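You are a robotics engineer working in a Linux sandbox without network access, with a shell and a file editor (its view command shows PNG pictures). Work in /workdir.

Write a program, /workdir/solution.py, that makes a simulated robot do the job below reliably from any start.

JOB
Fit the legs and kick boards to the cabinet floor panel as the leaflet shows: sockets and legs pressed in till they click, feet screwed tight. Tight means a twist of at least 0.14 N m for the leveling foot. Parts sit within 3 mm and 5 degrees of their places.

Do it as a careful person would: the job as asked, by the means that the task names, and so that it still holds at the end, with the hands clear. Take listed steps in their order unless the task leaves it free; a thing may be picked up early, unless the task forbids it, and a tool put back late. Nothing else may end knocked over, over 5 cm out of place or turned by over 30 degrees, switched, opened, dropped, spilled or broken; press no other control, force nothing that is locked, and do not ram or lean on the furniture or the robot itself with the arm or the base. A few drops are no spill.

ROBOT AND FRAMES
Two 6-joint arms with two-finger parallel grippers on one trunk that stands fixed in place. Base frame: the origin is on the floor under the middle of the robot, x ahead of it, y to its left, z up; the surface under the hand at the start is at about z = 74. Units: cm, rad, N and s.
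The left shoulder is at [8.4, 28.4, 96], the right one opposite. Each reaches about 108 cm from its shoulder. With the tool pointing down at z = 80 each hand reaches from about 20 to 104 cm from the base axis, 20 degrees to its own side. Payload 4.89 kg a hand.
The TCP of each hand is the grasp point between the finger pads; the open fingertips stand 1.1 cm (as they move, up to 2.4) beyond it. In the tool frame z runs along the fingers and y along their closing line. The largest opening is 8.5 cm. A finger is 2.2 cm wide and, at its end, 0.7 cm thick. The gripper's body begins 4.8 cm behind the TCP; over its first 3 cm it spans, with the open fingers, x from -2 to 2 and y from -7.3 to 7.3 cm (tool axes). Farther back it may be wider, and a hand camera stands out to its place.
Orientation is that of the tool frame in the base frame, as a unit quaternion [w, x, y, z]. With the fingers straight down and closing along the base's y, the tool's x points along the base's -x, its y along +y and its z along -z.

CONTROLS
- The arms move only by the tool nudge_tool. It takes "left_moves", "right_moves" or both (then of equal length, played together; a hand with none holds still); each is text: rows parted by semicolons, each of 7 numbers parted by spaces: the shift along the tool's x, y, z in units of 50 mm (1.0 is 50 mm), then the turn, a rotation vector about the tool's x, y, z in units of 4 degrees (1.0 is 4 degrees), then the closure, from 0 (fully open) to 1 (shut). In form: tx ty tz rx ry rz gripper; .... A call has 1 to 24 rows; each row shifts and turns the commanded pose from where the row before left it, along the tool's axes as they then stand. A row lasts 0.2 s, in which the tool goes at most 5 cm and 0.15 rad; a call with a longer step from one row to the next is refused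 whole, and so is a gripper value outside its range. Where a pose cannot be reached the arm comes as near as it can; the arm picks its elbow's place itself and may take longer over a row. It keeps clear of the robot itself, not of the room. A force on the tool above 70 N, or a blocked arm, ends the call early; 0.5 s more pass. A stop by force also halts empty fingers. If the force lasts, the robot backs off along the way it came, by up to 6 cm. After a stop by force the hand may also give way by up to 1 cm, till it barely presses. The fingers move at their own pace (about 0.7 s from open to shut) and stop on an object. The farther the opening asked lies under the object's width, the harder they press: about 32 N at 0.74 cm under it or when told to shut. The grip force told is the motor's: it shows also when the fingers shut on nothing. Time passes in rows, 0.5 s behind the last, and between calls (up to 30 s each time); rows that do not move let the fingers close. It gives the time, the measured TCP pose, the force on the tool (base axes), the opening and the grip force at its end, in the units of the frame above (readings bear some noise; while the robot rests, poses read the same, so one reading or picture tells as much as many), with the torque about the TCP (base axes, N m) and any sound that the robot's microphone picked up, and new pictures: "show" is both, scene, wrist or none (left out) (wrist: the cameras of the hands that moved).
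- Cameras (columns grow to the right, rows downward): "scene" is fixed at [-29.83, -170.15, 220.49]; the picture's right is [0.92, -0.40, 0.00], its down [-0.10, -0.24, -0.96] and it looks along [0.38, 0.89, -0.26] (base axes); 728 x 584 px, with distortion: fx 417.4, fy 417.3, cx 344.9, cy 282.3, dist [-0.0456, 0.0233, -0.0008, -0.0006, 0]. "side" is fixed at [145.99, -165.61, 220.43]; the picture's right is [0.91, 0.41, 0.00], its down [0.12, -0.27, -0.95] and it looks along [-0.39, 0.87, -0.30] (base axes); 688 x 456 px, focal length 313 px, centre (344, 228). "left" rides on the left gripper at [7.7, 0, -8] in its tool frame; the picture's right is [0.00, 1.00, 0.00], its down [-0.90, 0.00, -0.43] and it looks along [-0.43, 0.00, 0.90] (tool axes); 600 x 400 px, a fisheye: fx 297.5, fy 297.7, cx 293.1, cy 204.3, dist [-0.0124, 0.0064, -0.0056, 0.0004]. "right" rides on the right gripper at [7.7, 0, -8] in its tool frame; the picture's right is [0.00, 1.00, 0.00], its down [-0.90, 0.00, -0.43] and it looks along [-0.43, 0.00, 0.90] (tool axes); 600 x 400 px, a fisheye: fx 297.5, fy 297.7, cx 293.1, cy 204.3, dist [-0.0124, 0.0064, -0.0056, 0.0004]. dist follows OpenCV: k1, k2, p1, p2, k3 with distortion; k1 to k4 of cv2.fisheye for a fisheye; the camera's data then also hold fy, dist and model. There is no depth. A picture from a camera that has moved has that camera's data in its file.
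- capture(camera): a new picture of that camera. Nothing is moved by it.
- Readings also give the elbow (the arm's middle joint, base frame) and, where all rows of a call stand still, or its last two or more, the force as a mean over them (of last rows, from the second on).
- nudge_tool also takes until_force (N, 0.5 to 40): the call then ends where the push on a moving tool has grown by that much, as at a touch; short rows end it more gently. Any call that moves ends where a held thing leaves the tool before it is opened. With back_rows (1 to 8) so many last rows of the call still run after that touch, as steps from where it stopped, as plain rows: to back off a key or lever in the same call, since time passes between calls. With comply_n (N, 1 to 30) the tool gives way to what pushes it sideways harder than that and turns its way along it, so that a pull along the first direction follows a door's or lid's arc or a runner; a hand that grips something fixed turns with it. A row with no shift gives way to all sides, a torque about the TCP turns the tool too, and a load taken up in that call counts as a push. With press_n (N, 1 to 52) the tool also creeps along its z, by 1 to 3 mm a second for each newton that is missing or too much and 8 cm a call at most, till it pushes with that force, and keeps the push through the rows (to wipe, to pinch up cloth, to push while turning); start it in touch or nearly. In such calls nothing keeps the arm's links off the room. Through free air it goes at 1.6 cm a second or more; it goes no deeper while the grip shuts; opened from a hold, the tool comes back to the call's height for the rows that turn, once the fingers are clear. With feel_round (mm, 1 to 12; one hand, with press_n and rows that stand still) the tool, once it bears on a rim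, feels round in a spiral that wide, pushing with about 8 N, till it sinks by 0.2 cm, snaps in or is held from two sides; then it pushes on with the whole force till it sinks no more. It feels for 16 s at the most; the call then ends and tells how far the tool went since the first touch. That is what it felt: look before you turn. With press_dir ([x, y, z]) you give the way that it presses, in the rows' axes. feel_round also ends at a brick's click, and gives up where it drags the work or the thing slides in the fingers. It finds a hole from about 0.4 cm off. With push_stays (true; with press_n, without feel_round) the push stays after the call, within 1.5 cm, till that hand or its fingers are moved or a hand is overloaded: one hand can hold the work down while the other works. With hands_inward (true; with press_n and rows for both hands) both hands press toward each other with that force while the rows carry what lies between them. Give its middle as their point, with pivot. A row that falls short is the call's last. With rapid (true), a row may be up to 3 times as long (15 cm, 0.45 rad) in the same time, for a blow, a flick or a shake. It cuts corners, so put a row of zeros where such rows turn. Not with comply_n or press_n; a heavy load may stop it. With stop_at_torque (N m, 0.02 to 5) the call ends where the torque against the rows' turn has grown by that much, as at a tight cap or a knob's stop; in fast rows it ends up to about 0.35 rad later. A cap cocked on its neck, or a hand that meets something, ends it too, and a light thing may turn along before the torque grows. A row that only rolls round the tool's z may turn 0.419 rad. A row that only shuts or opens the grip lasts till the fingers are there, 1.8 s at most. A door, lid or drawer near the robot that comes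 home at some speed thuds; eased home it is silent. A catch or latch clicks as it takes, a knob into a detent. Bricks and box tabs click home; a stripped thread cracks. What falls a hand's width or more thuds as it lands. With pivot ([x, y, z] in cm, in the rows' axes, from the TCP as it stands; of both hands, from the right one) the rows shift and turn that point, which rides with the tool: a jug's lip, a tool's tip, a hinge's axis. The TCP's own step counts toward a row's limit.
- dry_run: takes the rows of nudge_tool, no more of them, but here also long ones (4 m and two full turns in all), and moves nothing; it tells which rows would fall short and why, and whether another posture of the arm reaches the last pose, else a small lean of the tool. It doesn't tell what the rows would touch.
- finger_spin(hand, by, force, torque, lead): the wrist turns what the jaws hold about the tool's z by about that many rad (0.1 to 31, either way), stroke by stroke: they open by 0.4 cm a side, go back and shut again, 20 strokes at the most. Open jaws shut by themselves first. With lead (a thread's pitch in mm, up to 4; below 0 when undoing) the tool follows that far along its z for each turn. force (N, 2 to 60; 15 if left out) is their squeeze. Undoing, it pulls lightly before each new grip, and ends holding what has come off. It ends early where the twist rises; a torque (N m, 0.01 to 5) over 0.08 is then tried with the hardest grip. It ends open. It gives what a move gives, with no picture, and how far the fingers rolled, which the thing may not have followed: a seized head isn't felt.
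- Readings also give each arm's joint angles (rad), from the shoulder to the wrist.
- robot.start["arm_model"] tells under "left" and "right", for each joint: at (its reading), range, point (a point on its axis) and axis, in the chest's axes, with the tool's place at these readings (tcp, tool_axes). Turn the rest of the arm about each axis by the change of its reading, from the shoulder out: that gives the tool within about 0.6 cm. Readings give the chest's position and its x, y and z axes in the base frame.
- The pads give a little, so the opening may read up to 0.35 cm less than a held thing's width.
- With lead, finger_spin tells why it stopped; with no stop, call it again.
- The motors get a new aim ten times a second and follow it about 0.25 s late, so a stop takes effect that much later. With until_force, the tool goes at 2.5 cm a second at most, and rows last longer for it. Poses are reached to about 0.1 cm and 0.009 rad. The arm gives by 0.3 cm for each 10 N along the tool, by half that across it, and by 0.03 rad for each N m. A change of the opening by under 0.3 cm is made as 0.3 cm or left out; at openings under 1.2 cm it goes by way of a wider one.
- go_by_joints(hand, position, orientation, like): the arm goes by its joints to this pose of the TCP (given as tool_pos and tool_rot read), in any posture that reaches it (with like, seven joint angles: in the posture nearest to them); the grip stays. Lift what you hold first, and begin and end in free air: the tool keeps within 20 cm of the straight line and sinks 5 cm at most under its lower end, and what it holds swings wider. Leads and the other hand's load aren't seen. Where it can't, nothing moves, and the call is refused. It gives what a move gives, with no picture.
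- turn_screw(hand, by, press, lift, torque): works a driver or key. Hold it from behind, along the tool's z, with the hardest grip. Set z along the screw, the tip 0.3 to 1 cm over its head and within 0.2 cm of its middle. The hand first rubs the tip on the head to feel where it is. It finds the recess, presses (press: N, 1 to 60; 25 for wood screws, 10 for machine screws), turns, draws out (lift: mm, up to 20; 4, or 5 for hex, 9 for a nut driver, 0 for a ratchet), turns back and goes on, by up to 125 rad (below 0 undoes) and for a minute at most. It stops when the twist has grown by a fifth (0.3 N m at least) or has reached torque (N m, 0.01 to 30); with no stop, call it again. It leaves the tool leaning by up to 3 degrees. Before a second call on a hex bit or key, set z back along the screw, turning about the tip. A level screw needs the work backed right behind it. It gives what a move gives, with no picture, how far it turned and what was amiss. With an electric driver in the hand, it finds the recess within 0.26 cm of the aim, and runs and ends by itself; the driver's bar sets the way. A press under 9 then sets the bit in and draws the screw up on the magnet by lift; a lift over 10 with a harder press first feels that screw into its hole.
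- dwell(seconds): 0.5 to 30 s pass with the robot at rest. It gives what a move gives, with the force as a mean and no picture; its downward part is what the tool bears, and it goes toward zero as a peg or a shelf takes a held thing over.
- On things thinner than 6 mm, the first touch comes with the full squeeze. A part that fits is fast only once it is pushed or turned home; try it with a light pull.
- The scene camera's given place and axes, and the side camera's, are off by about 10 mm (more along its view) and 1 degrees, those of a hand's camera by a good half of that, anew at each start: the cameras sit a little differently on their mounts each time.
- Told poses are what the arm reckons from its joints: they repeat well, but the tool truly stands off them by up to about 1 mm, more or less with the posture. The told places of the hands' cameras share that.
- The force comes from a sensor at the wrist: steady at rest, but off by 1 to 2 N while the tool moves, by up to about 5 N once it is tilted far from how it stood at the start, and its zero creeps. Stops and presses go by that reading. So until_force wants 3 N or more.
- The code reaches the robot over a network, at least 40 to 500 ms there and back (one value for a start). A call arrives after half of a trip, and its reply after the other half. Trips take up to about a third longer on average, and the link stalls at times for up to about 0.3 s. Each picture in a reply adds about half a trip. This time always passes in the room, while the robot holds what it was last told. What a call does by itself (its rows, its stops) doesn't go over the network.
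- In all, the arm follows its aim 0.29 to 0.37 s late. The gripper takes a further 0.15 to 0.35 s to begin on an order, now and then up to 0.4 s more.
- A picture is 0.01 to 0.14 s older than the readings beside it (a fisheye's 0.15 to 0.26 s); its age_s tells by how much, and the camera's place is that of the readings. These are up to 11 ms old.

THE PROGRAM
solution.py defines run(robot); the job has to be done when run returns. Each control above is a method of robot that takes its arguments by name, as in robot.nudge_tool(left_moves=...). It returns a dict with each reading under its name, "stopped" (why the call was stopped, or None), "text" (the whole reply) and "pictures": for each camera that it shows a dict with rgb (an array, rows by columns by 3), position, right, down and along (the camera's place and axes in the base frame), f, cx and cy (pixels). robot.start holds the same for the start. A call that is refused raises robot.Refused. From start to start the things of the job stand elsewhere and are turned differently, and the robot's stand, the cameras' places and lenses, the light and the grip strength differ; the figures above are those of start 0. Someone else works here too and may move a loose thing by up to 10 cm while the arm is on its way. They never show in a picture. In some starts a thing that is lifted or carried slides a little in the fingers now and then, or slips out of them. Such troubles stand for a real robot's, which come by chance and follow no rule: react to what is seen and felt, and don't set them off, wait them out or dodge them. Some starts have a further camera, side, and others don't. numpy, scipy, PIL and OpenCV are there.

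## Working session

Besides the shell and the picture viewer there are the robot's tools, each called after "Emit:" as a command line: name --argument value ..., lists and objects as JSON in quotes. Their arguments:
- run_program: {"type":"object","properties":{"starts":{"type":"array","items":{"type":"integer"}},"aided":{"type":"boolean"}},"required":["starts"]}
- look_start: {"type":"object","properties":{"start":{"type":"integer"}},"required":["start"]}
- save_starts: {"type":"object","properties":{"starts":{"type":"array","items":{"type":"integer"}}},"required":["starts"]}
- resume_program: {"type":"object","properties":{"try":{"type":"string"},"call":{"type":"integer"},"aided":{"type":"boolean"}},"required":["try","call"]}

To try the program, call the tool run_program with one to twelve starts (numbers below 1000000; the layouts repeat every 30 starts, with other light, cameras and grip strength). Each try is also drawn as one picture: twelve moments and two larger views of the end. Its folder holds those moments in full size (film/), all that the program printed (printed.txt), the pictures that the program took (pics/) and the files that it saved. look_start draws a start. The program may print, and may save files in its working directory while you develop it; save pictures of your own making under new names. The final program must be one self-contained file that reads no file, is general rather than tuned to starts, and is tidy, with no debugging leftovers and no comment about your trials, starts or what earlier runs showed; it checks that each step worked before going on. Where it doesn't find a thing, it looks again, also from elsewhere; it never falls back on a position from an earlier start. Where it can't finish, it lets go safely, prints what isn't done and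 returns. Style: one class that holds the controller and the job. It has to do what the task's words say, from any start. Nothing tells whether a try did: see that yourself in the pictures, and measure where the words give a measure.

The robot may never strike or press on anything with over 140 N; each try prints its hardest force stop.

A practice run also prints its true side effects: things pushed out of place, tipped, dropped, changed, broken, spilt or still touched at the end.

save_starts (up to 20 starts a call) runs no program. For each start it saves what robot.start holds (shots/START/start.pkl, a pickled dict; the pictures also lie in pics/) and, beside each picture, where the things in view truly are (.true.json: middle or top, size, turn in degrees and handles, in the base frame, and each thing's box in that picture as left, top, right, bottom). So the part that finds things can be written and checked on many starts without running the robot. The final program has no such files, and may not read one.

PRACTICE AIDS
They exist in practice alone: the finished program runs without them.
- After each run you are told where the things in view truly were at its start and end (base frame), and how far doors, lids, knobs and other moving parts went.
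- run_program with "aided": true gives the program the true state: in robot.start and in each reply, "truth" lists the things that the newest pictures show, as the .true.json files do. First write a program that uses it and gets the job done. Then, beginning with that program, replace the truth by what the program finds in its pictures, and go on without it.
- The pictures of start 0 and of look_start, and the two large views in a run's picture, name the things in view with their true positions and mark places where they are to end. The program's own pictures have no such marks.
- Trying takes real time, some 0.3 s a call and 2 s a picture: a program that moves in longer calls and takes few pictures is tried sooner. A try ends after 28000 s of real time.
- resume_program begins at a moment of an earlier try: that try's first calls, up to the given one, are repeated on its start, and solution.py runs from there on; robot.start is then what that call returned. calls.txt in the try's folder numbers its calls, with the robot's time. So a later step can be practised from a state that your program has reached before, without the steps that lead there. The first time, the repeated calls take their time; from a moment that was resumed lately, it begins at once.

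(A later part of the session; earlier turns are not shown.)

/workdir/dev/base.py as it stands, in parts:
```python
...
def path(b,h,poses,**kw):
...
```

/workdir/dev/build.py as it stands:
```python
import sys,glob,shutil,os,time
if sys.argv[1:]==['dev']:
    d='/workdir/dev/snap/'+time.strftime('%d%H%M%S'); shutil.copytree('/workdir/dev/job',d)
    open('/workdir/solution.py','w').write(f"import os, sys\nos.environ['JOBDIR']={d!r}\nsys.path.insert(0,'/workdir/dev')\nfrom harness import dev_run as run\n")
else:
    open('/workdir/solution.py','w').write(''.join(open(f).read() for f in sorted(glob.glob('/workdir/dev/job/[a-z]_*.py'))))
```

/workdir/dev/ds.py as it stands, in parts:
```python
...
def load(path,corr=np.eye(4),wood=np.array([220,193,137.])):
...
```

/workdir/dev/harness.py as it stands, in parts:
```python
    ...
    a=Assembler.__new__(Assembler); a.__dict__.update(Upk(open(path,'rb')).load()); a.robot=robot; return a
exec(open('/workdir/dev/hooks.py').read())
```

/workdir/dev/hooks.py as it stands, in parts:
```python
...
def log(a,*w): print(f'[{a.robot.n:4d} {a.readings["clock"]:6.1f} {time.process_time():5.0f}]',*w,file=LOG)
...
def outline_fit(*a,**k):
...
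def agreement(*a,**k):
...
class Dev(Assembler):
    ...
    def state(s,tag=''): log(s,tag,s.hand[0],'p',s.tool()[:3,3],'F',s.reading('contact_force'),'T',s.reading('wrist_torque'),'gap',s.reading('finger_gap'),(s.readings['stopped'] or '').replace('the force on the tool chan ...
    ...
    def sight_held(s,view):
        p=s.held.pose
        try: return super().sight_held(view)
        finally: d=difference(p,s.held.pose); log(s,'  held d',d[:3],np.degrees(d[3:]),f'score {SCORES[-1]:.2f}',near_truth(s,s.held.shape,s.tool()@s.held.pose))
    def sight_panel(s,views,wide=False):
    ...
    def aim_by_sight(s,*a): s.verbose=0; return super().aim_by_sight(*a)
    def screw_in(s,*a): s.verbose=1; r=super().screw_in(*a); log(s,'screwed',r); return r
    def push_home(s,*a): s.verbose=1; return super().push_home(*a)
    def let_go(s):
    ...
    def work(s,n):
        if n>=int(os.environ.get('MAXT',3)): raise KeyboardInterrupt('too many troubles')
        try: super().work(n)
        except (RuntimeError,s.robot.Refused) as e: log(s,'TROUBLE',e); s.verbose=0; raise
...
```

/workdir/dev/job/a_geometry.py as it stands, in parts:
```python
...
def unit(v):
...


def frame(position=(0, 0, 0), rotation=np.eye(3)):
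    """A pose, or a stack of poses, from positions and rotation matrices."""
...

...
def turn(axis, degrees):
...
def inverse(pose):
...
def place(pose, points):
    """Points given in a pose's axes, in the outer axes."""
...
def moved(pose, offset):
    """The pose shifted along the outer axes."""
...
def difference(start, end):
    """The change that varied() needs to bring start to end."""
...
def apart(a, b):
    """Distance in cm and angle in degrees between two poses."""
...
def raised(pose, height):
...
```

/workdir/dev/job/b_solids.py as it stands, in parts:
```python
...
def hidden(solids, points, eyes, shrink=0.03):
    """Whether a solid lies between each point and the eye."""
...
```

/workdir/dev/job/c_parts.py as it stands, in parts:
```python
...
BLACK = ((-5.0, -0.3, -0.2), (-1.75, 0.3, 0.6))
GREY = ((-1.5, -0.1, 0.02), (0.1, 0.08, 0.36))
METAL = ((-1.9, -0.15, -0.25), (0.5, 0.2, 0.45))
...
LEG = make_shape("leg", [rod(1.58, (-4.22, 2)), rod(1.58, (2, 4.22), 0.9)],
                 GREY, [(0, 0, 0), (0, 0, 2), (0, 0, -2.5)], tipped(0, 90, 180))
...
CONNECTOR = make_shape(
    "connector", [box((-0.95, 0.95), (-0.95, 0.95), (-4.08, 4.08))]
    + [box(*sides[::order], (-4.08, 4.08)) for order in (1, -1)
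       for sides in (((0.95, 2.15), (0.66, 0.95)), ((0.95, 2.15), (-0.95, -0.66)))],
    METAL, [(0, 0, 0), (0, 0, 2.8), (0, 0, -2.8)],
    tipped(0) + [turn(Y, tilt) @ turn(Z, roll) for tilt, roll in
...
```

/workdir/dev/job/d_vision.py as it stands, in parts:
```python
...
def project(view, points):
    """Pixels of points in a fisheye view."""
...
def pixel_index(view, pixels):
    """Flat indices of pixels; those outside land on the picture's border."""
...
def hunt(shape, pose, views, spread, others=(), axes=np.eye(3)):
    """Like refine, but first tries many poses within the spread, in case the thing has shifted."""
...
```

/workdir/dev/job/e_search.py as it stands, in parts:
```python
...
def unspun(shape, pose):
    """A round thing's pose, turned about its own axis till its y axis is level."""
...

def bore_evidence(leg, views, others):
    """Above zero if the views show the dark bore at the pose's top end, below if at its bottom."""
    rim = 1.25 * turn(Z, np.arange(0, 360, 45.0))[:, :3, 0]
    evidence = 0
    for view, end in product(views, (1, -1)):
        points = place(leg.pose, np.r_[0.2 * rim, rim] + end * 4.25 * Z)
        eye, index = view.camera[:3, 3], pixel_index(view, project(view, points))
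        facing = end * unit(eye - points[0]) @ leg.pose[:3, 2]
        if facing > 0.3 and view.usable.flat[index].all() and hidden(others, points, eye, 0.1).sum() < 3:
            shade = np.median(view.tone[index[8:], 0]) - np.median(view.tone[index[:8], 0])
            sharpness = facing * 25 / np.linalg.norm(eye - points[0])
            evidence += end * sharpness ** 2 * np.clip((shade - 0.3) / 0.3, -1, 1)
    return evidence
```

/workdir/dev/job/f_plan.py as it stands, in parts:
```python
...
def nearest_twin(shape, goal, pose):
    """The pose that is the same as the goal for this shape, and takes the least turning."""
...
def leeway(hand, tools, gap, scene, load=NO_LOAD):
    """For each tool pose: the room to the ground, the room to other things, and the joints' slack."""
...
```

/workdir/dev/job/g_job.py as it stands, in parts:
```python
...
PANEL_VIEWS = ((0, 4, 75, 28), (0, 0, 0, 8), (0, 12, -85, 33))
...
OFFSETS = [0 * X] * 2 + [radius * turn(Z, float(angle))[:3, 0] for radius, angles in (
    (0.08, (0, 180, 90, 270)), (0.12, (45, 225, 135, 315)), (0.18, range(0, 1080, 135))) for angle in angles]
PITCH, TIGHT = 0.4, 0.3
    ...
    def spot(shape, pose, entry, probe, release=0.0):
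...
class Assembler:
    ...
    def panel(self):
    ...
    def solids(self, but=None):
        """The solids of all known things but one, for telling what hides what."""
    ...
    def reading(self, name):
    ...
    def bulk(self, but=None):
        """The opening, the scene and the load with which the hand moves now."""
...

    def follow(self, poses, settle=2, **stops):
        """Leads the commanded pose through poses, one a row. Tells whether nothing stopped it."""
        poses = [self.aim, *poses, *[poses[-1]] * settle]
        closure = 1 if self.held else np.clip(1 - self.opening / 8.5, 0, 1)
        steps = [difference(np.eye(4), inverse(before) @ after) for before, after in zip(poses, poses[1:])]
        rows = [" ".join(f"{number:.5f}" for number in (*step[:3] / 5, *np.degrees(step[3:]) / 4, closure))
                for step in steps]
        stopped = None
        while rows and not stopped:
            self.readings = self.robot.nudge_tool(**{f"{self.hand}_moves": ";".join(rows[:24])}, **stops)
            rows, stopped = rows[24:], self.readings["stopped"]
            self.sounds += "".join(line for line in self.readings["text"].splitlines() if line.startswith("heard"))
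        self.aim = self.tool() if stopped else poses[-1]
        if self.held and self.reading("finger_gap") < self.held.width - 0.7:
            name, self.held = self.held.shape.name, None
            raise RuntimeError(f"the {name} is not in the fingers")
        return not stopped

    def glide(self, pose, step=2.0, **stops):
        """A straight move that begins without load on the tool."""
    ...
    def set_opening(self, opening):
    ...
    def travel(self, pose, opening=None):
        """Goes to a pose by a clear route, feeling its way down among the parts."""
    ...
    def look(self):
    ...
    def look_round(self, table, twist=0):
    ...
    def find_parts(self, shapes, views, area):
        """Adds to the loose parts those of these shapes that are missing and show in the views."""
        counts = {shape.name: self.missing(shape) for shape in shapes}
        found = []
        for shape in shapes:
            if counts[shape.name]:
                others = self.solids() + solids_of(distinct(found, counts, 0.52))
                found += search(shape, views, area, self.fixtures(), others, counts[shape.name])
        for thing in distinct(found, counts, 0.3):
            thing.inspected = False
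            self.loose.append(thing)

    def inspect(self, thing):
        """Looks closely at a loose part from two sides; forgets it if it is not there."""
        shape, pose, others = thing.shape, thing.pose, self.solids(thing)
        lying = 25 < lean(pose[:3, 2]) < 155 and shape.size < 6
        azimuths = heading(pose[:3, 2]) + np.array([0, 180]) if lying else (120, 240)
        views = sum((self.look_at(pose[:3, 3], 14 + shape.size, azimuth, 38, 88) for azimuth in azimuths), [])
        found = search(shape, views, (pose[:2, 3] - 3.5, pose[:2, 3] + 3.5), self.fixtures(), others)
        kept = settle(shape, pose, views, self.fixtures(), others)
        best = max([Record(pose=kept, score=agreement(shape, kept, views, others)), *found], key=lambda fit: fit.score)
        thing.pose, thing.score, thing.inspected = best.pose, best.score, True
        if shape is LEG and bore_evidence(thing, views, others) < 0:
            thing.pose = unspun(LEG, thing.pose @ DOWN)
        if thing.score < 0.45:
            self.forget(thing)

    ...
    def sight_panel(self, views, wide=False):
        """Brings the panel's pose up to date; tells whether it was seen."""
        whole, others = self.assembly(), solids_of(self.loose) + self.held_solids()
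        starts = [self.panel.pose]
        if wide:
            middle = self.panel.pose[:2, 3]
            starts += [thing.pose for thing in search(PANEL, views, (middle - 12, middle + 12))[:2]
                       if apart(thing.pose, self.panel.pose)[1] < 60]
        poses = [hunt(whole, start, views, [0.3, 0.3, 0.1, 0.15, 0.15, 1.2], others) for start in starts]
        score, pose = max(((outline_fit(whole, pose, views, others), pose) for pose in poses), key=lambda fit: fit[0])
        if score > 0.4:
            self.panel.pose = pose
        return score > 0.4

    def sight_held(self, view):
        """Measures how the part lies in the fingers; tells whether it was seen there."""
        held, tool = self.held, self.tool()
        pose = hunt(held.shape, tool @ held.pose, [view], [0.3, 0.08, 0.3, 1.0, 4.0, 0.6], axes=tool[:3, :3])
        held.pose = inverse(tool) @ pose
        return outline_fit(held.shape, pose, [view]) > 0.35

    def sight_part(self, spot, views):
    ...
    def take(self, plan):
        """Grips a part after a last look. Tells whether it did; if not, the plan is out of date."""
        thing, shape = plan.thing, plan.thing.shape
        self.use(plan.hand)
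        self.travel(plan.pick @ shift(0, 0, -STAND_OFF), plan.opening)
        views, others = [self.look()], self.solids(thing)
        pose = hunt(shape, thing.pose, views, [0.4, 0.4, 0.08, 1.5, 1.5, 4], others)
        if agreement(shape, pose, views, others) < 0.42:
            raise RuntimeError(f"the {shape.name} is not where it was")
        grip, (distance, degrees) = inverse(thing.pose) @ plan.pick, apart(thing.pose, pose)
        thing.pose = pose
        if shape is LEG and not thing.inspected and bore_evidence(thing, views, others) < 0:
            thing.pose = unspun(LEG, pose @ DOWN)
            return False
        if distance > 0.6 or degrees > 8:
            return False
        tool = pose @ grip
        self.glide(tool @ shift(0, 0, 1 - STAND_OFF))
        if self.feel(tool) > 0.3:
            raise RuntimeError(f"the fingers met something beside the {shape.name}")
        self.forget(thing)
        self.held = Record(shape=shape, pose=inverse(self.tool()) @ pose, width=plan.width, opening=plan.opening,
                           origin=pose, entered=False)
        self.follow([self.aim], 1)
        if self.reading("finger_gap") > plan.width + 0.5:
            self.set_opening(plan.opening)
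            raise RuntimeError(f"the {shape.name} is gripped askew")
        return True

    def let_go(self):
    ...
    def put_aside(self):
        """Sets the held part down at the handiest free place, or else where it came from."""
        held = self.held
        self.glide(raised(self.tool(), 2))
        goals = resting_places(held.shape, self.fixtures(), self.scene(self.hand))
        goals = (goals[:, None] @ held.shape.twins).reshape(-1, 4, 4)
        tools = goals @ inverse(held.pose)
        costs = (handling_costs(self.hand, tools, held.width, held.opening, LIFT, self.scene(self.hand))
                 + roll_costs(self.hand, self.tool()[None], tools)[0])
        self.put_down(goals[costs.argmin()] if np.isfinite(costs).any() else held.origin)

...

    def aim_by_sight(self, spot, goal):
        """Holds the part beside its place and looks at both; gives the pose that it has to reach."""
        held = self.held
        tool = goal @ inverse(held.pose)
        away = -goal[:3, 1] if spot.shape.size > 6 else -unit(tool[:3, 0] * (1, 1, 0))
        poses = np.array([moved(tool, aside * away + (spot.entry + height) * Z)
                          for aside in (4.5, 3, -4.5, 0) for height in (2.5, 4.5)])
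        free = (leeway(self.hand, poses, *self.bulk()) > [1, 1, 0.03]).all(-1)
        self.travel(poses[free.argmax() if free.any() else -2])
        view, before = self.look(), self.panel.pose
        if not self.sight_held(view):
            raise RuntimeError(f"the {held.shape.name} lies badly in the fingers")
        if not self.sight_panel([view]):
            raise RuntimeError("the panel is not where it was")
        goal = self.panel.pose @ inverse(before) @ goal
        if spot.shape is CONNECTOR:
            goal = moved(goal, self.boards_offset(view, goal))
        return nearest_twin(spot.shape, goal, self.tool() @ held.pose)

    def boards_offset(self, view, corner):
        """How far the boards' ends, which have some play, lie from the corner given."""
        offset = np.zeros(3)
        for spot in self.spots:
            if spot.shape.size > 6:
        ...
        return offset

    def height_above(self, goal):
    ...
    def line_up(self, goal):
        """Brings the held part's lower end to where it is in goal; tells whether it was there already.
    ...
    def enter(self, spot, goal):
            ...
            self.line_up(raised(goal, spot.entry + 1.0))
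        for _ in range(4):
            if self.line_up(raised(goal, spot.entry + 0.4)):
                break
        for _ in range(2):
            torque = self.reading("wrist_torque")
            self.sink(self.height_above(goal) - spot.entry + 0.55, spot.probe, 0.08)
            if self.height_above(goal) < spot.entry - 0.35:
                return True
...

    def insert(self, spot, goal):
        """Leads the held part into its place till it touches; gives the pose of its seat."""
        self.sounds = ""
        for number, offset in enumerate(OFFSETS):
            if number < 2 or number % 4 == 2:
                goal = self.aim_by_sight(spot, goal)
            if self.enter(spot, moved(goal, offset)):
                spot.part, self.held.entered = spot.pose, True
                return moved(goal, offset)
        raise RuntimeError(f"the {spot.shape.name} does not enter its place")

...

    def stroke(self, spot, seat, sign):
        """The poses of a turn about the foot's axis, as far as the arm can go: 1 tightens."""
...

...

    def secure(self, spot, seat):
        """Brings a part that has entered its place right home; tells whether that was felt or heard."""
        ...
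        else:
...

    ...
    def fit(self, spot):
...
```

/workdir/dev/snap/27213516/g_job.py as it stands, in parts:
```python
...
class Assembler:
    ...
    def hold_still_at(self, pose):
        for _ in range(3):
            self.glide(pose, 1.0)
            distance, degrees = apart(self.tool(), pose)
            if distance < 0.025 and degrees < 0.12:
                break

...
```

```bash
cd /workdir && python3 - <<'E'
import pickle
f=open('runs/014_start0/calls.pkl','rb')
for i in range(700):
    n,k,r=pickle.load(f)
    if i in (514,694): print(i,r['stopped']); print(r['text'][:900]); print()
E
awk '/===== foot/{n++} n==1' runs/014_start22/log.txt | cut -c1-170 | head -n 45
```

```text
514 stopped in row 5 (left hand): the force on the tool changed by as much as was asked; the commanded pose now lies on the row's line, as far along as the tool got
clock: 1373.8
left_tool_pos: [72.93, 0.13, 88.4]
left_tool_rot: [-0.001, -0.481, 0.877, -0.006]
left_contact_force: [0.8, -0.3, 0.4]
left_wrist_torque: [0.07, 0.15, 0.03]
left_finger_gap: 4.72
left_grasp_force: 32.3
left_joint angles: [0.386, 0.803, 0.0, 1.107, 1.918, 1.562, 1.389]
left_elbow: [34.09, 29.89, 125.5]
right_tool_pos: [50.0, -44.99, 107.95]
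right_tool_rot: [0.001, 0.001, 1.0, 0.0]
right_contact_force: [0.9, -0.5, 0.4]
right_wrist_torque: [0.03, 0.13, -0.02]
right_finger_gap: 6.04
right_grasp_force: 0.1
right_joint angles: [-0.377, -0.161, 0.0, 1.881, 1.723, 1.571, -0.375]
right_elbow: [-0.1, -38.78, 138.02]
left joints allow a turn about the tool's z of: [4.363, -1.571]
chest position: [0.02, -0.01, 96.01]
chest axes: [[1.0, 0.0, 0.0], [0.0, 1.0, 0.0], [0.0, 0.0, 1.0]]
stopped in row 5 (left hand): the force on the tool changed by as much as was asked; the commanded pose now

694 stopped in row 23 (left hand): the torque grew by the amount asked; the commanded pose is now the measured one
clock: 1749.2
left_tool_pos: [72.36, -0.53, 87.26]
left_tool_rot: [0.001, 0.99, 0.144, 0.004]
left_contact_force: [0.8, 1.0, -0.5]
left_wrist_torque: [-0.06, 0.07, -0.12]
left_finger_gap: 4.79
left_grasp_force: 31.9
left_joint angles: [0.4, 0.812, 0.0, 1.121, 1.939, 1.573, -2.454]
left_elbow: [34.09, 29.39, 125.21]
right_tool_pos: [50.0, -44.99, 107.95]
right_tool_rot: [0.001, 0.001, 1.0, 0.0]
right_contact_force: [1.1, -1.2, -0.2]
right_wrist_torque: [0.15, 0.15, -0.02]
right_finger_gap: 6.04
right_grasp_force: 0.0
right_joint angles: [-0.377, -0.161, 0.0, 1.881, 1.723, 1.571, -0.375]
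right_elbow: [-0.11, -38.8, 138.01]
left joints allow a turn about the tool's z of: [0.524, -5.411]
chest position: [0.02, -0.01, 96.01]
chest axes: [[1.0, 0.0, 0.0], [0.0, 1.0, 0.0], [0.0, 0.0, 1.0]]
stopped in row 23 (left hand): the torque grew by the amount asked; the commanded pose is now the measured

[ 284  649.7    74] ===== foot [ 8.5 -9.5]
[ 284  649.7    74] plan right foot [66.84 30.73 76.52] tilt 0.0 az 46.6 cost 1.5 final True open 6.8 lean 10->10 cam [-9.18  0.    8.81] tcp [-0.21  0.    2.27] goal [ 8
[ 289  662.2    74] take [66.77 30.9  76.51] tilt 0.5 az 46.9 moved [0.18 0.56] score [0.73] gap 4.8 38.9 F [ 1.2 -0.1 -0.6] | truth d [-0.03  0.1   0.01] yaw -87.0 tilt 
[ 292  669.0    75]   held d [-0.07  0.13  0.07] [ 0.29  0.01 -0.02] score 0.72 | truth d [ 0.05  0.2  -0.02] yaw -119.0 tilt 1
[ 292  669.0    75]   panel d [0.01 0.04 0.02] [0.02 0.   0.08] score 0.62 | truth d [-0.07  0.17 -0.07] yaw -90.0 tilt 0
[ 297  678.5    75]   sink 0.97 5 stop r p [ 88.03 -18.11  88.32] F [ 0.5 -0.4 -1.2] T [0.12 0.05 0.05] gap 4.8 in row 14 (right hand): force; 's line, as far along as th
[ 297  678.5    75] enter True -0.57 lined [0.03 0.   0.02] [-0.11  0.42  0.03]
[ 298  679.9    75]   sink 0.60 4 stop r p [ 88.03 -18.11  88.31] F [ 0.3  0.5 -0.8] T [-0.07  0.01  0.05] gap 4.8 in row 4 (right hand): force; 's line, as far along as 
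[ 300  686.2    75]   row err [0.3  0.28] r p [ 88.16 -18.03  88.1 ] F [-0.3 -3.3  5.3] T [-0.26  0.19  0.05] gap 4.8 
[ 301  687.9    75]   row err [0.3  0.28] r p [ 88.16 -18.03  88.1 ] F [0.2 0.2 0.4] T [-0.02  0.06  0.03] gap 6.04 
[ 302  689.2    75]   row err [0. 0.] r p [ 88.16 -18.03  88.1 ] F [0.4 0.2 0.2] T [-0.01  0.09  0.02] gap 6.04 
[ 304  699.5    75]   row err [0.34 0.52] r p [ 88.09 -17.82  87.83] F [0.4 0.5 0.3] T [-0.07  0.1   0.03] gap 6.04 
[ 305  701.5    75]   row err [0.21 0.39] r p [ 88.09 -17.94  87.91] F [-0.6 -4.1  2.2] T [-0.07  0.15  0.04] gap 4.8 
[ 307  711.7    75]   row err [0.14 0.64] r p [ 88.14 -17.93  87.57] F [-0.9 -1.8  5.7] T [-0.01  0.19  0.05] gap 4.8 
[ 308  713.4    75]   row err [0.14 0.61] r p [ 88.14 -17.94  87.57] F [0.6 0.6 0.5] T [-0.07  0.13  0.03] gap 6.01 
[ 309  714.6    75]   row err [0.33 0.11] r p [ 88.17 -17.82  87.26] F [0.5 0.2 0.9] T [-0.01  0.11  0.02] gap 6.01 
[ 311  724.9    75]   row err [0.24 0.38] r p [ 88.2  -17.8   87.04] F [0.5 1.  0.3] T [-0.13  0.11  0.05] gap 6.01 
[ 312  727.0    75]   row err [0.18 0.47] r p [ 88.19 -17.9   87.09] F [ 0.5 -1.9  1.7] T [-0.12  0.26  0.04] gap 4.76 
[ 314  737.9    75]   row err [0.12 0.22] r p [ 88.12 -17.91  86.73] F [-2.2 -4.9  7.7] T [-0.01  0.17  0.06] gap 4.76 
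[ 315  739.6    75]   row err [0.13 0.23] r p [ 88.12 -17.93  86.73] F [0.1 0.6 0.6] T [-0.08  0.05  0.04] gap 6.01 
[ 316  740.9    75]   row err [0.37 0.47] r p [ 88.15 -17.69  86.44] F [0.9 0.1 0.5] T [0.   0.18 0.02] gap 6.01 
[ 318  751.2    75]   row err [0.26 0.71] r p [ 88.37 -17.55  86.32] F [0.8 0.8 0.7] T [-0.11  0.15  0.04] gap 6.01 
[ 319  753.3    75]   row err [0.13 0.5 ] r p [ 88.4  -17.68  86.45] F [ 3.  -1.7  1.1] T [-0.06  0.19  0.04] gap 4.76 
[ 321  763.2    75]   row STOP err [ 0.35 48.47] r p [ 87.95 -17.8   86.16] F [1.7 1.9 0.1] T [ 0.04  0.15 -0.18] gap 4.76 in row 13 (right hand): the torque grew by the 
[ 322  764.4    75]   row err [0.12 0.88] r p [ 87.96 -17.81  86.15] F [ 0.  -0.4  3. ] T [-0.01  0.09  0.28] gap 4.76 
[ 323  765.7    75]   row err [0.12 1.72] r p [ 87.97 -17.81  86.14] F [ 0.  -1.2  2. ] T [0.04 0.11 0.76] gap 4.76 
[ 324  766.8    75]   row err [0.03 0.26] r p [ 87.97 -17.82  86.04] F [0.9 0.1 0.5] T [0.   0.17 0.01] gap 6.01 
[ 326  770.1    75] screwed True
[ 326  770.1    75] secure True
```

```bash
cd /workdir && python3 - <<'E'
import re
p='dev/job/g_job.py'; s=open(p).read()
def rep(a,b,cnt=1):
    global s
    assert s.count(a)==cnt,(a,s.count(a)); s=s.replace(a,b)
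# sounds
rep('''            self.sounds += "".join(line for line in self.readings["text"].splitlines() if line.startswith("heard"))
''','''            self.listen()
''')
rep('''    def follow(self, poses, settle=2, **stops):''','''    def listen(self):
        """Notes the last call's sounds. After a pop, the top part of each stack counts as loose."""
        heard = "".join(line for line in self.readings["text"].splitlines() if line.startswith("heard"))
        self.sounds += heard
        if "pop" in heard:
            for stack in zip(self.steps[-1], self.steps[1], self.steps[0]):
                next((spot for spot in stack if spot.part is not None), stack[0]).done = False

    def follow(self, poses, settle=2, **stops):''')
# find_parts
rep('''            thing.inspected = False
            self.loose.append(thing)
''','''            thing.inspected = False
            if thing.shape is LEG:
                thing.pose = bore_up(thing.pose, views, self.solids())
            self.loose.append(thing)
''')
rep('''        if shape is LEG and bore_evidence(thing, views, others) < 0:
            thing.pose = unspun(LEG, thing.pose @ DOWN)
        if thing.score < 0.45:''','''        if shape is LEG:
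            thing.pose = bore_up(thing.pose, views, others)
        if thing.score < 0.45:''')
rep('''        if agreement(shape, pose, views, others) < 0.42:
            raise RuntimeError(f"the {shape.name} is not where it was")
        grip, (distance, degrees) = inverse(thing.pose) @ plan.pick, apart(thing.pose, pose)
        thing.pose = pose
        if shape is LEG and not thing.inspected and bore_evidence(thing, views, others) < 0:
            thing.pose = unspun(LEG, pose @ DOWN)
            return False
        if distance > 0.6 or degrees > 8:
''','''        if outline_fit(shape, pose, views, others) < 0.42:
            raise RuntimeError(f"the {shape.name} is not where it was")
        if shape is LEG and not thing.inspected:
            pose = bore_up(pose, views, others)
        grip, (distance, degrees) = inverse(thing.pose) @ plan.pick, apart(thing.pose, pose)
        thing.pose = pose
        if distance > 0.6 or degrees > 8:
''')
# panel
rep('''        if score > 0.4:
            self.panel.pose = pose
        return score > 0.4

    def sight_held(self, view):
        """Measures how the part lies in the fingers; tells whether it was seen there."""
        held, tool = self.held, self.tool()
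        pose = hunt(held.shape, tool @ held.pose, [view], [0.3, 0.08, 0.3, 1.0, 4.0, 0.6], axes=tool[:3, :3])
        held.pose = inverse(tool) @ pose
        return outline_fit(held.shape, pose, [view]) > 0.35
''','''        if score > 0.45:
            self.panel.pose = pose
        return score > 0.45

    def relocate_panel(self):
        """Looks for the panel from several sides, in case it was moved."""
        if not any(self.sight_panel(self.look_round(PANEL_VIEWS, twist), wide=True) for twist in (0, 35, -35)):
            raise RuntimeError("the floor panel is not found again")

    def sight_held(self, view):
        """Measures how the part lies in the fingers; tells whether it was seen there."""
        held, tool, fits = self.held, self.tool(), []
        for slide, tilt, doubt in ((0.3, 4.0, 0), (0.8, 12.0, 0.03)):
            pose = hunt(held.shape, tool @ held.pose, [view], [slide, 0.08, slide, 1.0, tilt, 0.6], axes=tool[:3, :3])
            fits.append(Record(pose=pose, score=outline_fit(held.shape, pose, [view]) - doubt))
        best = max(fits, key=lambda fit: fit.score)
        if best.score > 0.35:
            held.pose = inverse(tool) @ best.pose
        return best.score > 0.35
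''')
a=s.index('    def aim_by_sight'); b=s.index('    def boards_offset')
s=s[:a]+'''    def hover(self, spot, goal):
        """Holds the part beside its place, where the camera shows both; gives that view."""
        tool = goal @ inverse(self.held.pose)
        away = -goal[:3, 1] if spot.shape.size > 6 else -unit(tool[:3, 0] * (1, 1, 0))
        poses = np.array([moved(tool, aside * away + (spot.entry + height) * Z)
                          for aside in (4.5, 3, -4.5, 0) for height in (2.5, 4.5)])
        free = (leeway(self.hand, poses, *self.bulk()) > [1, 1, 0.03]).all(-1)
        self.travel(poses[free.argmax() if free.any() else -2])
        return self.look()

    def aim_by_sight(self, spot, goal):
        """Measures the held part and the panel; gives the pose that the part has to reach."""
        on_panel = inverse(self.panel.pose) @ goal
        view = self.hover(spot, goal)
        if not self.sight_held(view):
            raise RuntimeError(f"the {spot.shape.name} lies badly in the fingers")
        if not self.sight_panel([view]):
            self.relocate_panel()
            view = self.hover(spot, self.panel.pose @ on_panel)
            self.sight_held(view)
            self.sight_panel([view])
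        goal = self.panel.pose @ on_panel
        if spot.shape is CONNECTOR:
            goal = moved(goal, self.boards_offset(view, goal))
        return nearest_twin(spot.shape, goal, self.tool() @ self.held.pose)

'''+s[b:]
rep('''        for _ in range(4):
            if self.line_up(raised(goal, spot.entry + 0.4)):
                break
        for _ in range(2):
            torque = self.reading("wrist_torque")
''','''        for _ in range(3):
            if self.line_up(raised(goal, spot.entry + 0.4)):
                break
        for _ in range(2):
''')
rep('''        for number, offset in enumerate(OFFSETS):
            if number < 2 or number % 4 == 2:
''','''        for number, offset in enumerate(OFFSETS):
            if number == 6:
                on_panel = inverse(self.panel.pose) @ goal
                self.relocate_panel()
                goal = self.panel.pose @ on_panel
            if number < 2 or number % 4 == 2:
''')
a=s.index('    def stroke'); b=s.index('    def secure')
s=s[:a]+'''    def arc(self, spot, axis, step):
        """Poses so many degrees apart on a clockwise turn about an axis, as far as the arm can go."""
        angles = np.arange(1, 330 // abs(step)) * step
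        poses = axis @ turn(Z, -angles) @ inverse(axis) @ self.aim
        if self.held:
            poses = raised(poses, -PITCH * angles / 360)
        free = (leeway(self.hand, poses, *self.bulk(spot)[:2]) > [0.1, 0.1, 0.04]).all(-1)
        return poses[:np.argmin([*free, False])]

    def twist(self, axis):
        """The torque with which the hand turns the foot about its axis, with the sensor's zero in it."""
        lever = (self.tool() - axis)[:3, 3] / 100
        return self.reading("wrist_torque")[2] + np.cross(lever, self.reading("contact_force"))[2]

    def tighten(self, spot, axis, zero):
        """Turns the foot on in small steps till the twist is ample."""
        for pose in self.arc(spot, axis, 3.0)[:20]:
            self.follow([pose])
            if self.twist(axis) - zero > TIGHT + 0.06:
                break

    def stroke(self, spot, axis, step):
        """Turns the foot till it is tight or the arm can go no farther. Tells how far it sank."""
        start, zero = self.tool(), self.twist(axis)
        poses = self.arc(spot, axis, step)
        if len(poses) and not self.follow(raised(poses, -0.12), stop_at_torque=0.12):
            self.tighten(spot, axis, zero)
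        return min((start - self.tool())[2, 3], PITCH * len(poses) * step / 360)

    def screw_in(self, spot, seat):
        """Turns the held foot in, stroke by stroke; tells whether it ends right down and tight."""
        held, height, self.aim = self.held, self.height_above(seat), self.tool()
        axis, seated = frame((self.aim @ held.pose)[:3, 3]), self.aim[2, 3] - height
        for _ in range(40):
            height -= self.stroke(spot, axis, 7.5 if height > 0.45 else 4.0)
            loaded = self.twist(axis)
            self.set_opening(held.width + 1.2)
            tight = loaded - self.twist(axis) > TIGHT
            self.follow([raised(self.aim, seated + height - self.aim[2, 3])], 0)
            back = self.arc(spot, axis, -7.5)
            if tight or not len(back):
                break
            self.follow(back)
            self.held = held
            self.follow([self.aim], 1)
        self.let_go()
        return tight and height < 0.35

'''+s[b:]
rep('''        self.glide(raised(self.tool(), 2))
        goals = resting_places''','''        self.glide(raised(self.tool(), 2))
        self.relocate_panel()
        goals = resting_places''')
open(p,'w').write(s)

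p='dev/job/e_search.py'; s=open(p).read()
a=s.index('def bore_evidence')
s=s[:a]+'''def bore_up(pose, views, others):
    """A leg's pose, turned end for end if the views show the dark bore at its other end."""
    rim = 1.25 * turn(Z, np.arange(0, 360, 45.0))[:, :3, 0]
    evidence = 0
    for view, end in product(views, (1, -1)):
        points = place(pose, np.r_[0.2 * rim, rim] + end * 4.25 * Z)
        eye, index = view.camera[:3, 3], pixel_index(view, project(view, points))
        facing = end * unit(eye - points[0]) @ pose[:3, 2]
        if facing > 0.3 and view.usable.flat[index].all() and hidden(others, points, eye, 0.1).sum() < 3:
            shade = np.median(view.tone[index[8:], 0]) - np.median(view.tone[index[:8], 0])
            sharpness = facing * 25 / np.linalg.norm(eye - points[0])
            evidence += end * sharpness ** 2 * np.clip((shade - 0.3) / 0.3, -1, 1)
    return pose if evidence >= 0 else unspun(LEG, pose @ DOWN)
'''
open(p,'w').write(s)
p='dev/job/c_parts.py'; s=open(p).read()
rep('GREY = ((-1.5, -0.1, 0.02), (0.1, 0.08, 0.36))','GREY = ((-1.5, -0.16, 0.05), (0.1, 0.06, 0.42))')
open(p,'w').write(s)

p='dev/hooks.py'; s=open(p).read()
rep("os.environ.get('MAXT',3)","os.environ.get('MAXT',6)")
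rep("    def push_home(s,*a)",'''    def tighten(s,spot,axis,zero):
        s.verbose=0; tw=[s.twist(axis)-zero]; f=s.follow
        def g(*a,**k): r=f(*a,**k); tw.append(s.twist(axis)-zero); return r
        s.follow=g; super().tighten(spot,axis,zero)
        if os.path.exists('/workdir/dev/BREAK') and spot is s.steps[-1][0]:
            for pose in s.arc(spot,axis,-2.0)[:16]: s.follow([pose])
            super().tighten(spot,axis,zero)
        del s.follow; log(s,'  tighten',np.array(tw))
    def stroke(s,spot,axis,step):
        s.verbose=0; r=super().stroke(spot,axis,step); s.state(f'  stroke {step} sank {r:.2f}'); return r
    def push_home(s,*a)''')
rep("s.verbose=1; r=super().screw_in(*a)","r=super().screw_in(*a)")
rep("finally: d=difference(p,s.held.pose); log(s,'  held d',d[:3],np.degrees(d[3:]),f'score {SCORES[-1]:.2f}'","finally: d=difference(p,s.held.pose); log(s,'  held d',d[:3],np.degrees(d[3:]),f'score {SCORES[-2]:.2f} {SCORES[-1]:.2f}'")
open(p,'w').write(s)
E
touch dev/BREAK; grep -n "bore_evidence" -r dev/job dev/t12.py; python3 dev/build.py dev && python3 -c "
import sys; sys.path.insert(0,'dev'); import harness"; python3 dev/summ2.py | cut -c1-220
```

```text
dev/t12.py:28:            e=bore_evidence(k,R,solids_of([o for o in kept if o is not k])); ev.append(abs(e))
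0 16 P(81,-10,74.9 y-92 t0) L(63,-34,76.8 y-147 t90) L(70,-30,76.8 y-167 t90) Lup(77,-32) Lup(83,-32) C(90,-32,79.3 y87 t0) FB(76,-41,79.3 y-2 t0) SB(76,-50,79.3 y-2 t0)
1 16 P(79,-9,74.9 y-90 t0) L(61,-24,75.6 y-122 t90) Lup(71,-30) Lup(78,-30) Lup(84,-30) C(90,-33,79.3 y156 t0) FB(77,-39,79.3 y0 t0) S(61,12,76.0 y-124 t32) F(59,32,76.4 y-95 t93) SB(77,-48,79.3 y0 t0)
2 16 P(79,-9,74.9 y-94 t0) L(61,-24,75.6 y-100 t89) L(66,-29,76.8 y-47 t90) L(72,-30,76.8 y-73 t90) L(86,-32,76.8 y-165 t90) C(98,-30,75.5 y93 t90) FB(75,-39,79.3 y-4 t0) S(61,23,76.0 y-46 t31) SB(75,-48,79.3 y-4 t0)
3 16 P(83,-8,74.9 y-93 t0) L(64,-33,76.1 y-118 t77) L(71,-29,76.8 y22 t90) Lup(76,-30) Lup(89,-30) C(103,-29,75.5 y-88 t90) FB(82,-39,79.3 y0 t0) S(66,16,76.1 y173 t35) SB(82,-48,79.3 y0 t0)
4 16 P(79,-9,74.9 y-90 t0) L(61,-24,75.6 y-110 t90) L(63,-33,76.8 y-153 t90) L(74,-29,76.8 y78 t90) Lup(84,-30) C(90,-30,79.3 y-90 t0) FB(77,-39,79.3 y0 t0) S(59,22,75.9 y4 t30) SB(77,-48,79.3 y0 t0)
5 16 P(83,2,74.9 y-89 t0) L(60,-21,76.8 y-103 t90) L(69,-21,76.8 y-75 t90) Lup(75,-22) L(81,-20,76.8 y-117 t90) C(90,-21,79.3 y-44 t0) FB(75,-31,79.3 y6 t0) F(60,40,75.9 y145 t0) SB(77,-40,79.3 y6 t0)
6 16 P(78,-4,74.9 y-90 t0) L(59,-28,76.1 y-141 t75) L(65,-22,76.8 y-78 t90) Lup(78,-25) L(82,-26,76.8 y-16 t90) C(96,-30,75.5 y162 t90) FB(77,-34,79.3 y0 t0) S(61,27,76.0 y124 t33) SB(77,-43,79.3 y0 t0)
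7 16 P(80,-8,74.9 y-89 t0) L(59,-26,75.6 y180 t90) L(68,-34,76.8 y-121 t90) L(72,-29,76.8 y-130 t90) L(78,-34,76.8 y-17 t90) C(90,-33,79.3 y-95 t0) FB(76,-41,79.3 y-5 t0) SB(85,-55,79.3 y162 t0)
8 16 P(80,-13,74.9 y-87 t0) L(59,-26,75.6 y-83 t90) L(69,-35,76.8 y-128 t90) Lup(78,-35) L(86,-37,76.8 y120 t90) C(99,-36,75.5 y95 t90) FB(77,-44,79.3 y0 t0) SB(85,-56,78.1 y-1 t0)
9 16 P(79,-4,74.9 y-90 t0) Lup(65,-25) L(67,-41,76.8 y-175 t90) Lup(71,-25) Lup(77,-25) C(98,-26,75.3 y-88 t90) FB(76,-34,79.3 y-1 t0) SB(85,-54,76.3 y-161 t45)
10 16 P(81,-8,74.9 y-92 t0) Lup(65,-32) L(71,-34,76.8 y-90 t90) L(76,-31,76.8 y78 t90) L(88,-33,76.8 y-126 t90) C(100,-41,75.3 y-87 t90) FB(77,-42,79.3 y-4 t0) SB(76,-51,79.3 y-4 t0)
11 16 P(78,-7,74.9 y-173 t0) L(64,-33,76.8 y-59 t89) L(75,-34,76.8 y40 t90) L(76,-28,76.5 y135 t76) L(81,-34,76.8 y170 t90) C(92,-33,79.3 y34 t0) FB(78,-41,79.3 y5 t0) SB(79,-50,79.3 y5 t0)
12 16 P(79,-9,74.9 y-90 t0) L(62,-28,76.8 y141 t90) L(70,-27,76.8 y106 t87) Lup(78,-30) L(86,-28,76.8 y-108 t90) C(97,-31,76.3 y-106 t77) FB(77,-39,79.3 y0 t0) SB(77,-48,79.3 y0 t0)
13 16 P(84,-9,74.9 y-91 t0) Lup(66,-32) Lup(72,-32) Lup(78,-32) L(83,-32,76.8 y-26 t90) C(92,-33,79.3 y100 t0) FB(78,-41,79.3 y3 t0) S(59,16,75.9 y92 t30) SB(82,-60,77.2 y-1 t90)
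14 16 P(81,-8,74.9 y-90 t0) Lup(66,-31) Lup(72,-31) L(77,-29,76.8 y63 t90) L(84,-32,76.8 y-130 t90) C(93,-29,79.3 y-139 t0) FB(78,-40,79.3 y0 t0) S(61,14,76.1 y100 t35) SB(74,-52,78.1 y0 t0)
15 16 P(89,-14,74.9 y-90 t0) L(76,-38,76.8 y74 t90) Lup(81,-37) L(86,-36,76.8 y108 t90) Lup(94,-38) C(99,-36,79.3 y165 t0) FB(86,-46,79.3 y-6 t0) SB(85,-55,79.3 y-6 t0)
16 16 P(79,-9,74.9 y-90 t0) L(61,-31,76.8 y174 t90) Lup(70,-31) L(75,-28,76.8 y164 t90) Lup(82,-30) C(88,-30,79.3 y-86 t0) FB(76,-40,79.3 y4 t0) SB(77,-49,79.3 y4 t0)
17 16 P(77,-9,74.9 y-90 t0) L(58,-22,75.6 y118 t89) L(61,-29,76.8 y-140 t90) Lup(70,-30) L(83,-28,76.8 y28 t90) C(90,-28,79.3 y92 t0) FB(76,-40,79.3 y0 t0) S(61,22,76.1 y-102 t34) SB(86,-52,78.1 y-1 t0)
18 16 P(84,-9,74.9 y-90 t0) L(69,-32,76.8 y7 t90) Lup(76,-30) L(84,-31,76.8 y-156 t90) L(91,-28,76.8 y64 t90) C(101,-32,78.2 y-68 t49) FB(81,-40,79.3 y-3 t0) S(65,19,76.0 y89 t13) F(67,28,75.7 y30 t54) SB(81,-48,79.3 y-3
19 16 P(79,-9,74.9 y-90 t0) L(64,-30,76.8 y-135 t89) L(72,-32,76.8 y-38 t90) Lup(77,-31) Lup(83,-31) C(97,-33,75.5 y91 t90) FB(77,-40,79.3 y2 t0) S(61,22,76.0 y-10 t33) SB(77,-49,79.3 y2 t0)
20 16 P(80,-8,74.9 y-90 t0) L(65,-28,76.8 y-164 t90) L(72,-29,76.8 y-66 t90) Lup(78,-31) L(83,-34,76.8 y-99 t90) C(91,-34,79.3 y-80 t0) FB(76,-40,79.3 y-5 t0) S(61,21,76.1 y-115 t34) SB(76,-49,79.3 y-5 t0)
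21 16 P(79,-9,74.9 y-90 t0) L(64,-32,76.8 y-150 t90) L(71,-32,76.8 y71 t90) L(77,-30,76.8 y9 t90) Lup(82,-31) C(90,-27,79.3 y179 t0) FB(77,-41,79.3 y11 t0) SB(79,-50,79.3 y11 t0)
22 16 P(80,-9,74.9 y-90 t0) Lup(63,-30) Lup(70,-30) Lup(76,-30) Lup(82,-30) C(98,-32,75.5 y-80 t90) FB(76,-39,79.3 y2 t0) F(60,16,75.7 y97 t54) SB(76,-48,79.3 y2 t0)
23 16 P(83,-9,74.9 y-95 t0) Lup(66,-31) Lup(72,-31) Lup(78,-32) L(85,-33,76.8 y108 t90) C(91,-32,79.3 y-94 t0) FB(77,-41,79.3 y-4 t0) S(59,13,75.9 y72 t30) SB(77,-50,79.3 y-4 t0)
24 16 P(80,-9,74.9 y-90 t0) L(65,-39,76.8 y-117 t90) L(71,-33,76.8 y-92 t90) L(80,-25,75.6 y89 t90) L(84,-34,76.8 y-12 t90) C(89,-28,79.3 y55 t0) FB(78,-43,79.3 y13 t0) S(61,12,76.1 y30 t34) SB(80,-51,79.3 y13 t0)
25 16 P(84,-14,74.9 y-90 t0) Lup(70,-35) Lup(77,-35) L(87,-35,76.8 y21 t90) L(93,-35,76.8 y-101 t90) C(106,-43,75.3 y-101 t90) FB(82,-44,79.3 y2 t0) S(66,18,76.1 y-144 t34) SB(83,-52,79.3 y2 t0)
26 16 P(80,-9,74.9 y-90 t0) L(64,-26,75.6 y90 t90) L(75,-32,76.8 y160 t90) L(78,-46,76.8 y-100 t90) Lup(81,-30) C(89,-28,79.3 y164 t0) FB(74,-40,79.3 y2 t0) SB(81,-60,75.7 y-171 t42)
27 16 P(84,-9,74.9 y-90 t0) L(66,-25,75.7 y89 t93) L(66,-32,76.7 y141 t74) L(77,-28,76.8 y114 t90) Lup(83,-30) C(94,-28,79.3 y144 t0) FB(82,-39,79.3 y0 t0) S(64,29,75.9 y-169 t30) S(66,11,76.1 y86 t34) SB(90,-52,78.1 y1 
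28 16 P(77,2,74.9 y-180 t0) L(62,-20,76.8 y27 t89) L(73,-13,75.6 y87 t90) L(85,-24,76.8 y85 t90) L(85,-15,75.6 y63 t90) C(100,-28,75.3 y-87 t90) FB(76,-30,79.3 y-7 t0) SB(75,-39,79.3 y-7 t0)
29 16 P(78,-9,74.9 y-92 t0) L(63,-32,76.8 y-85 t90) Lup(73,-30) L(80,-33,76.8 y-113 t90) L(87,-33,76.8 y17 t90) C(92,-31,79.3 y-93 t0) FB(78,-40,79.3 y-3 t0) SB(78,-49,79.3 y-3 t0)
```

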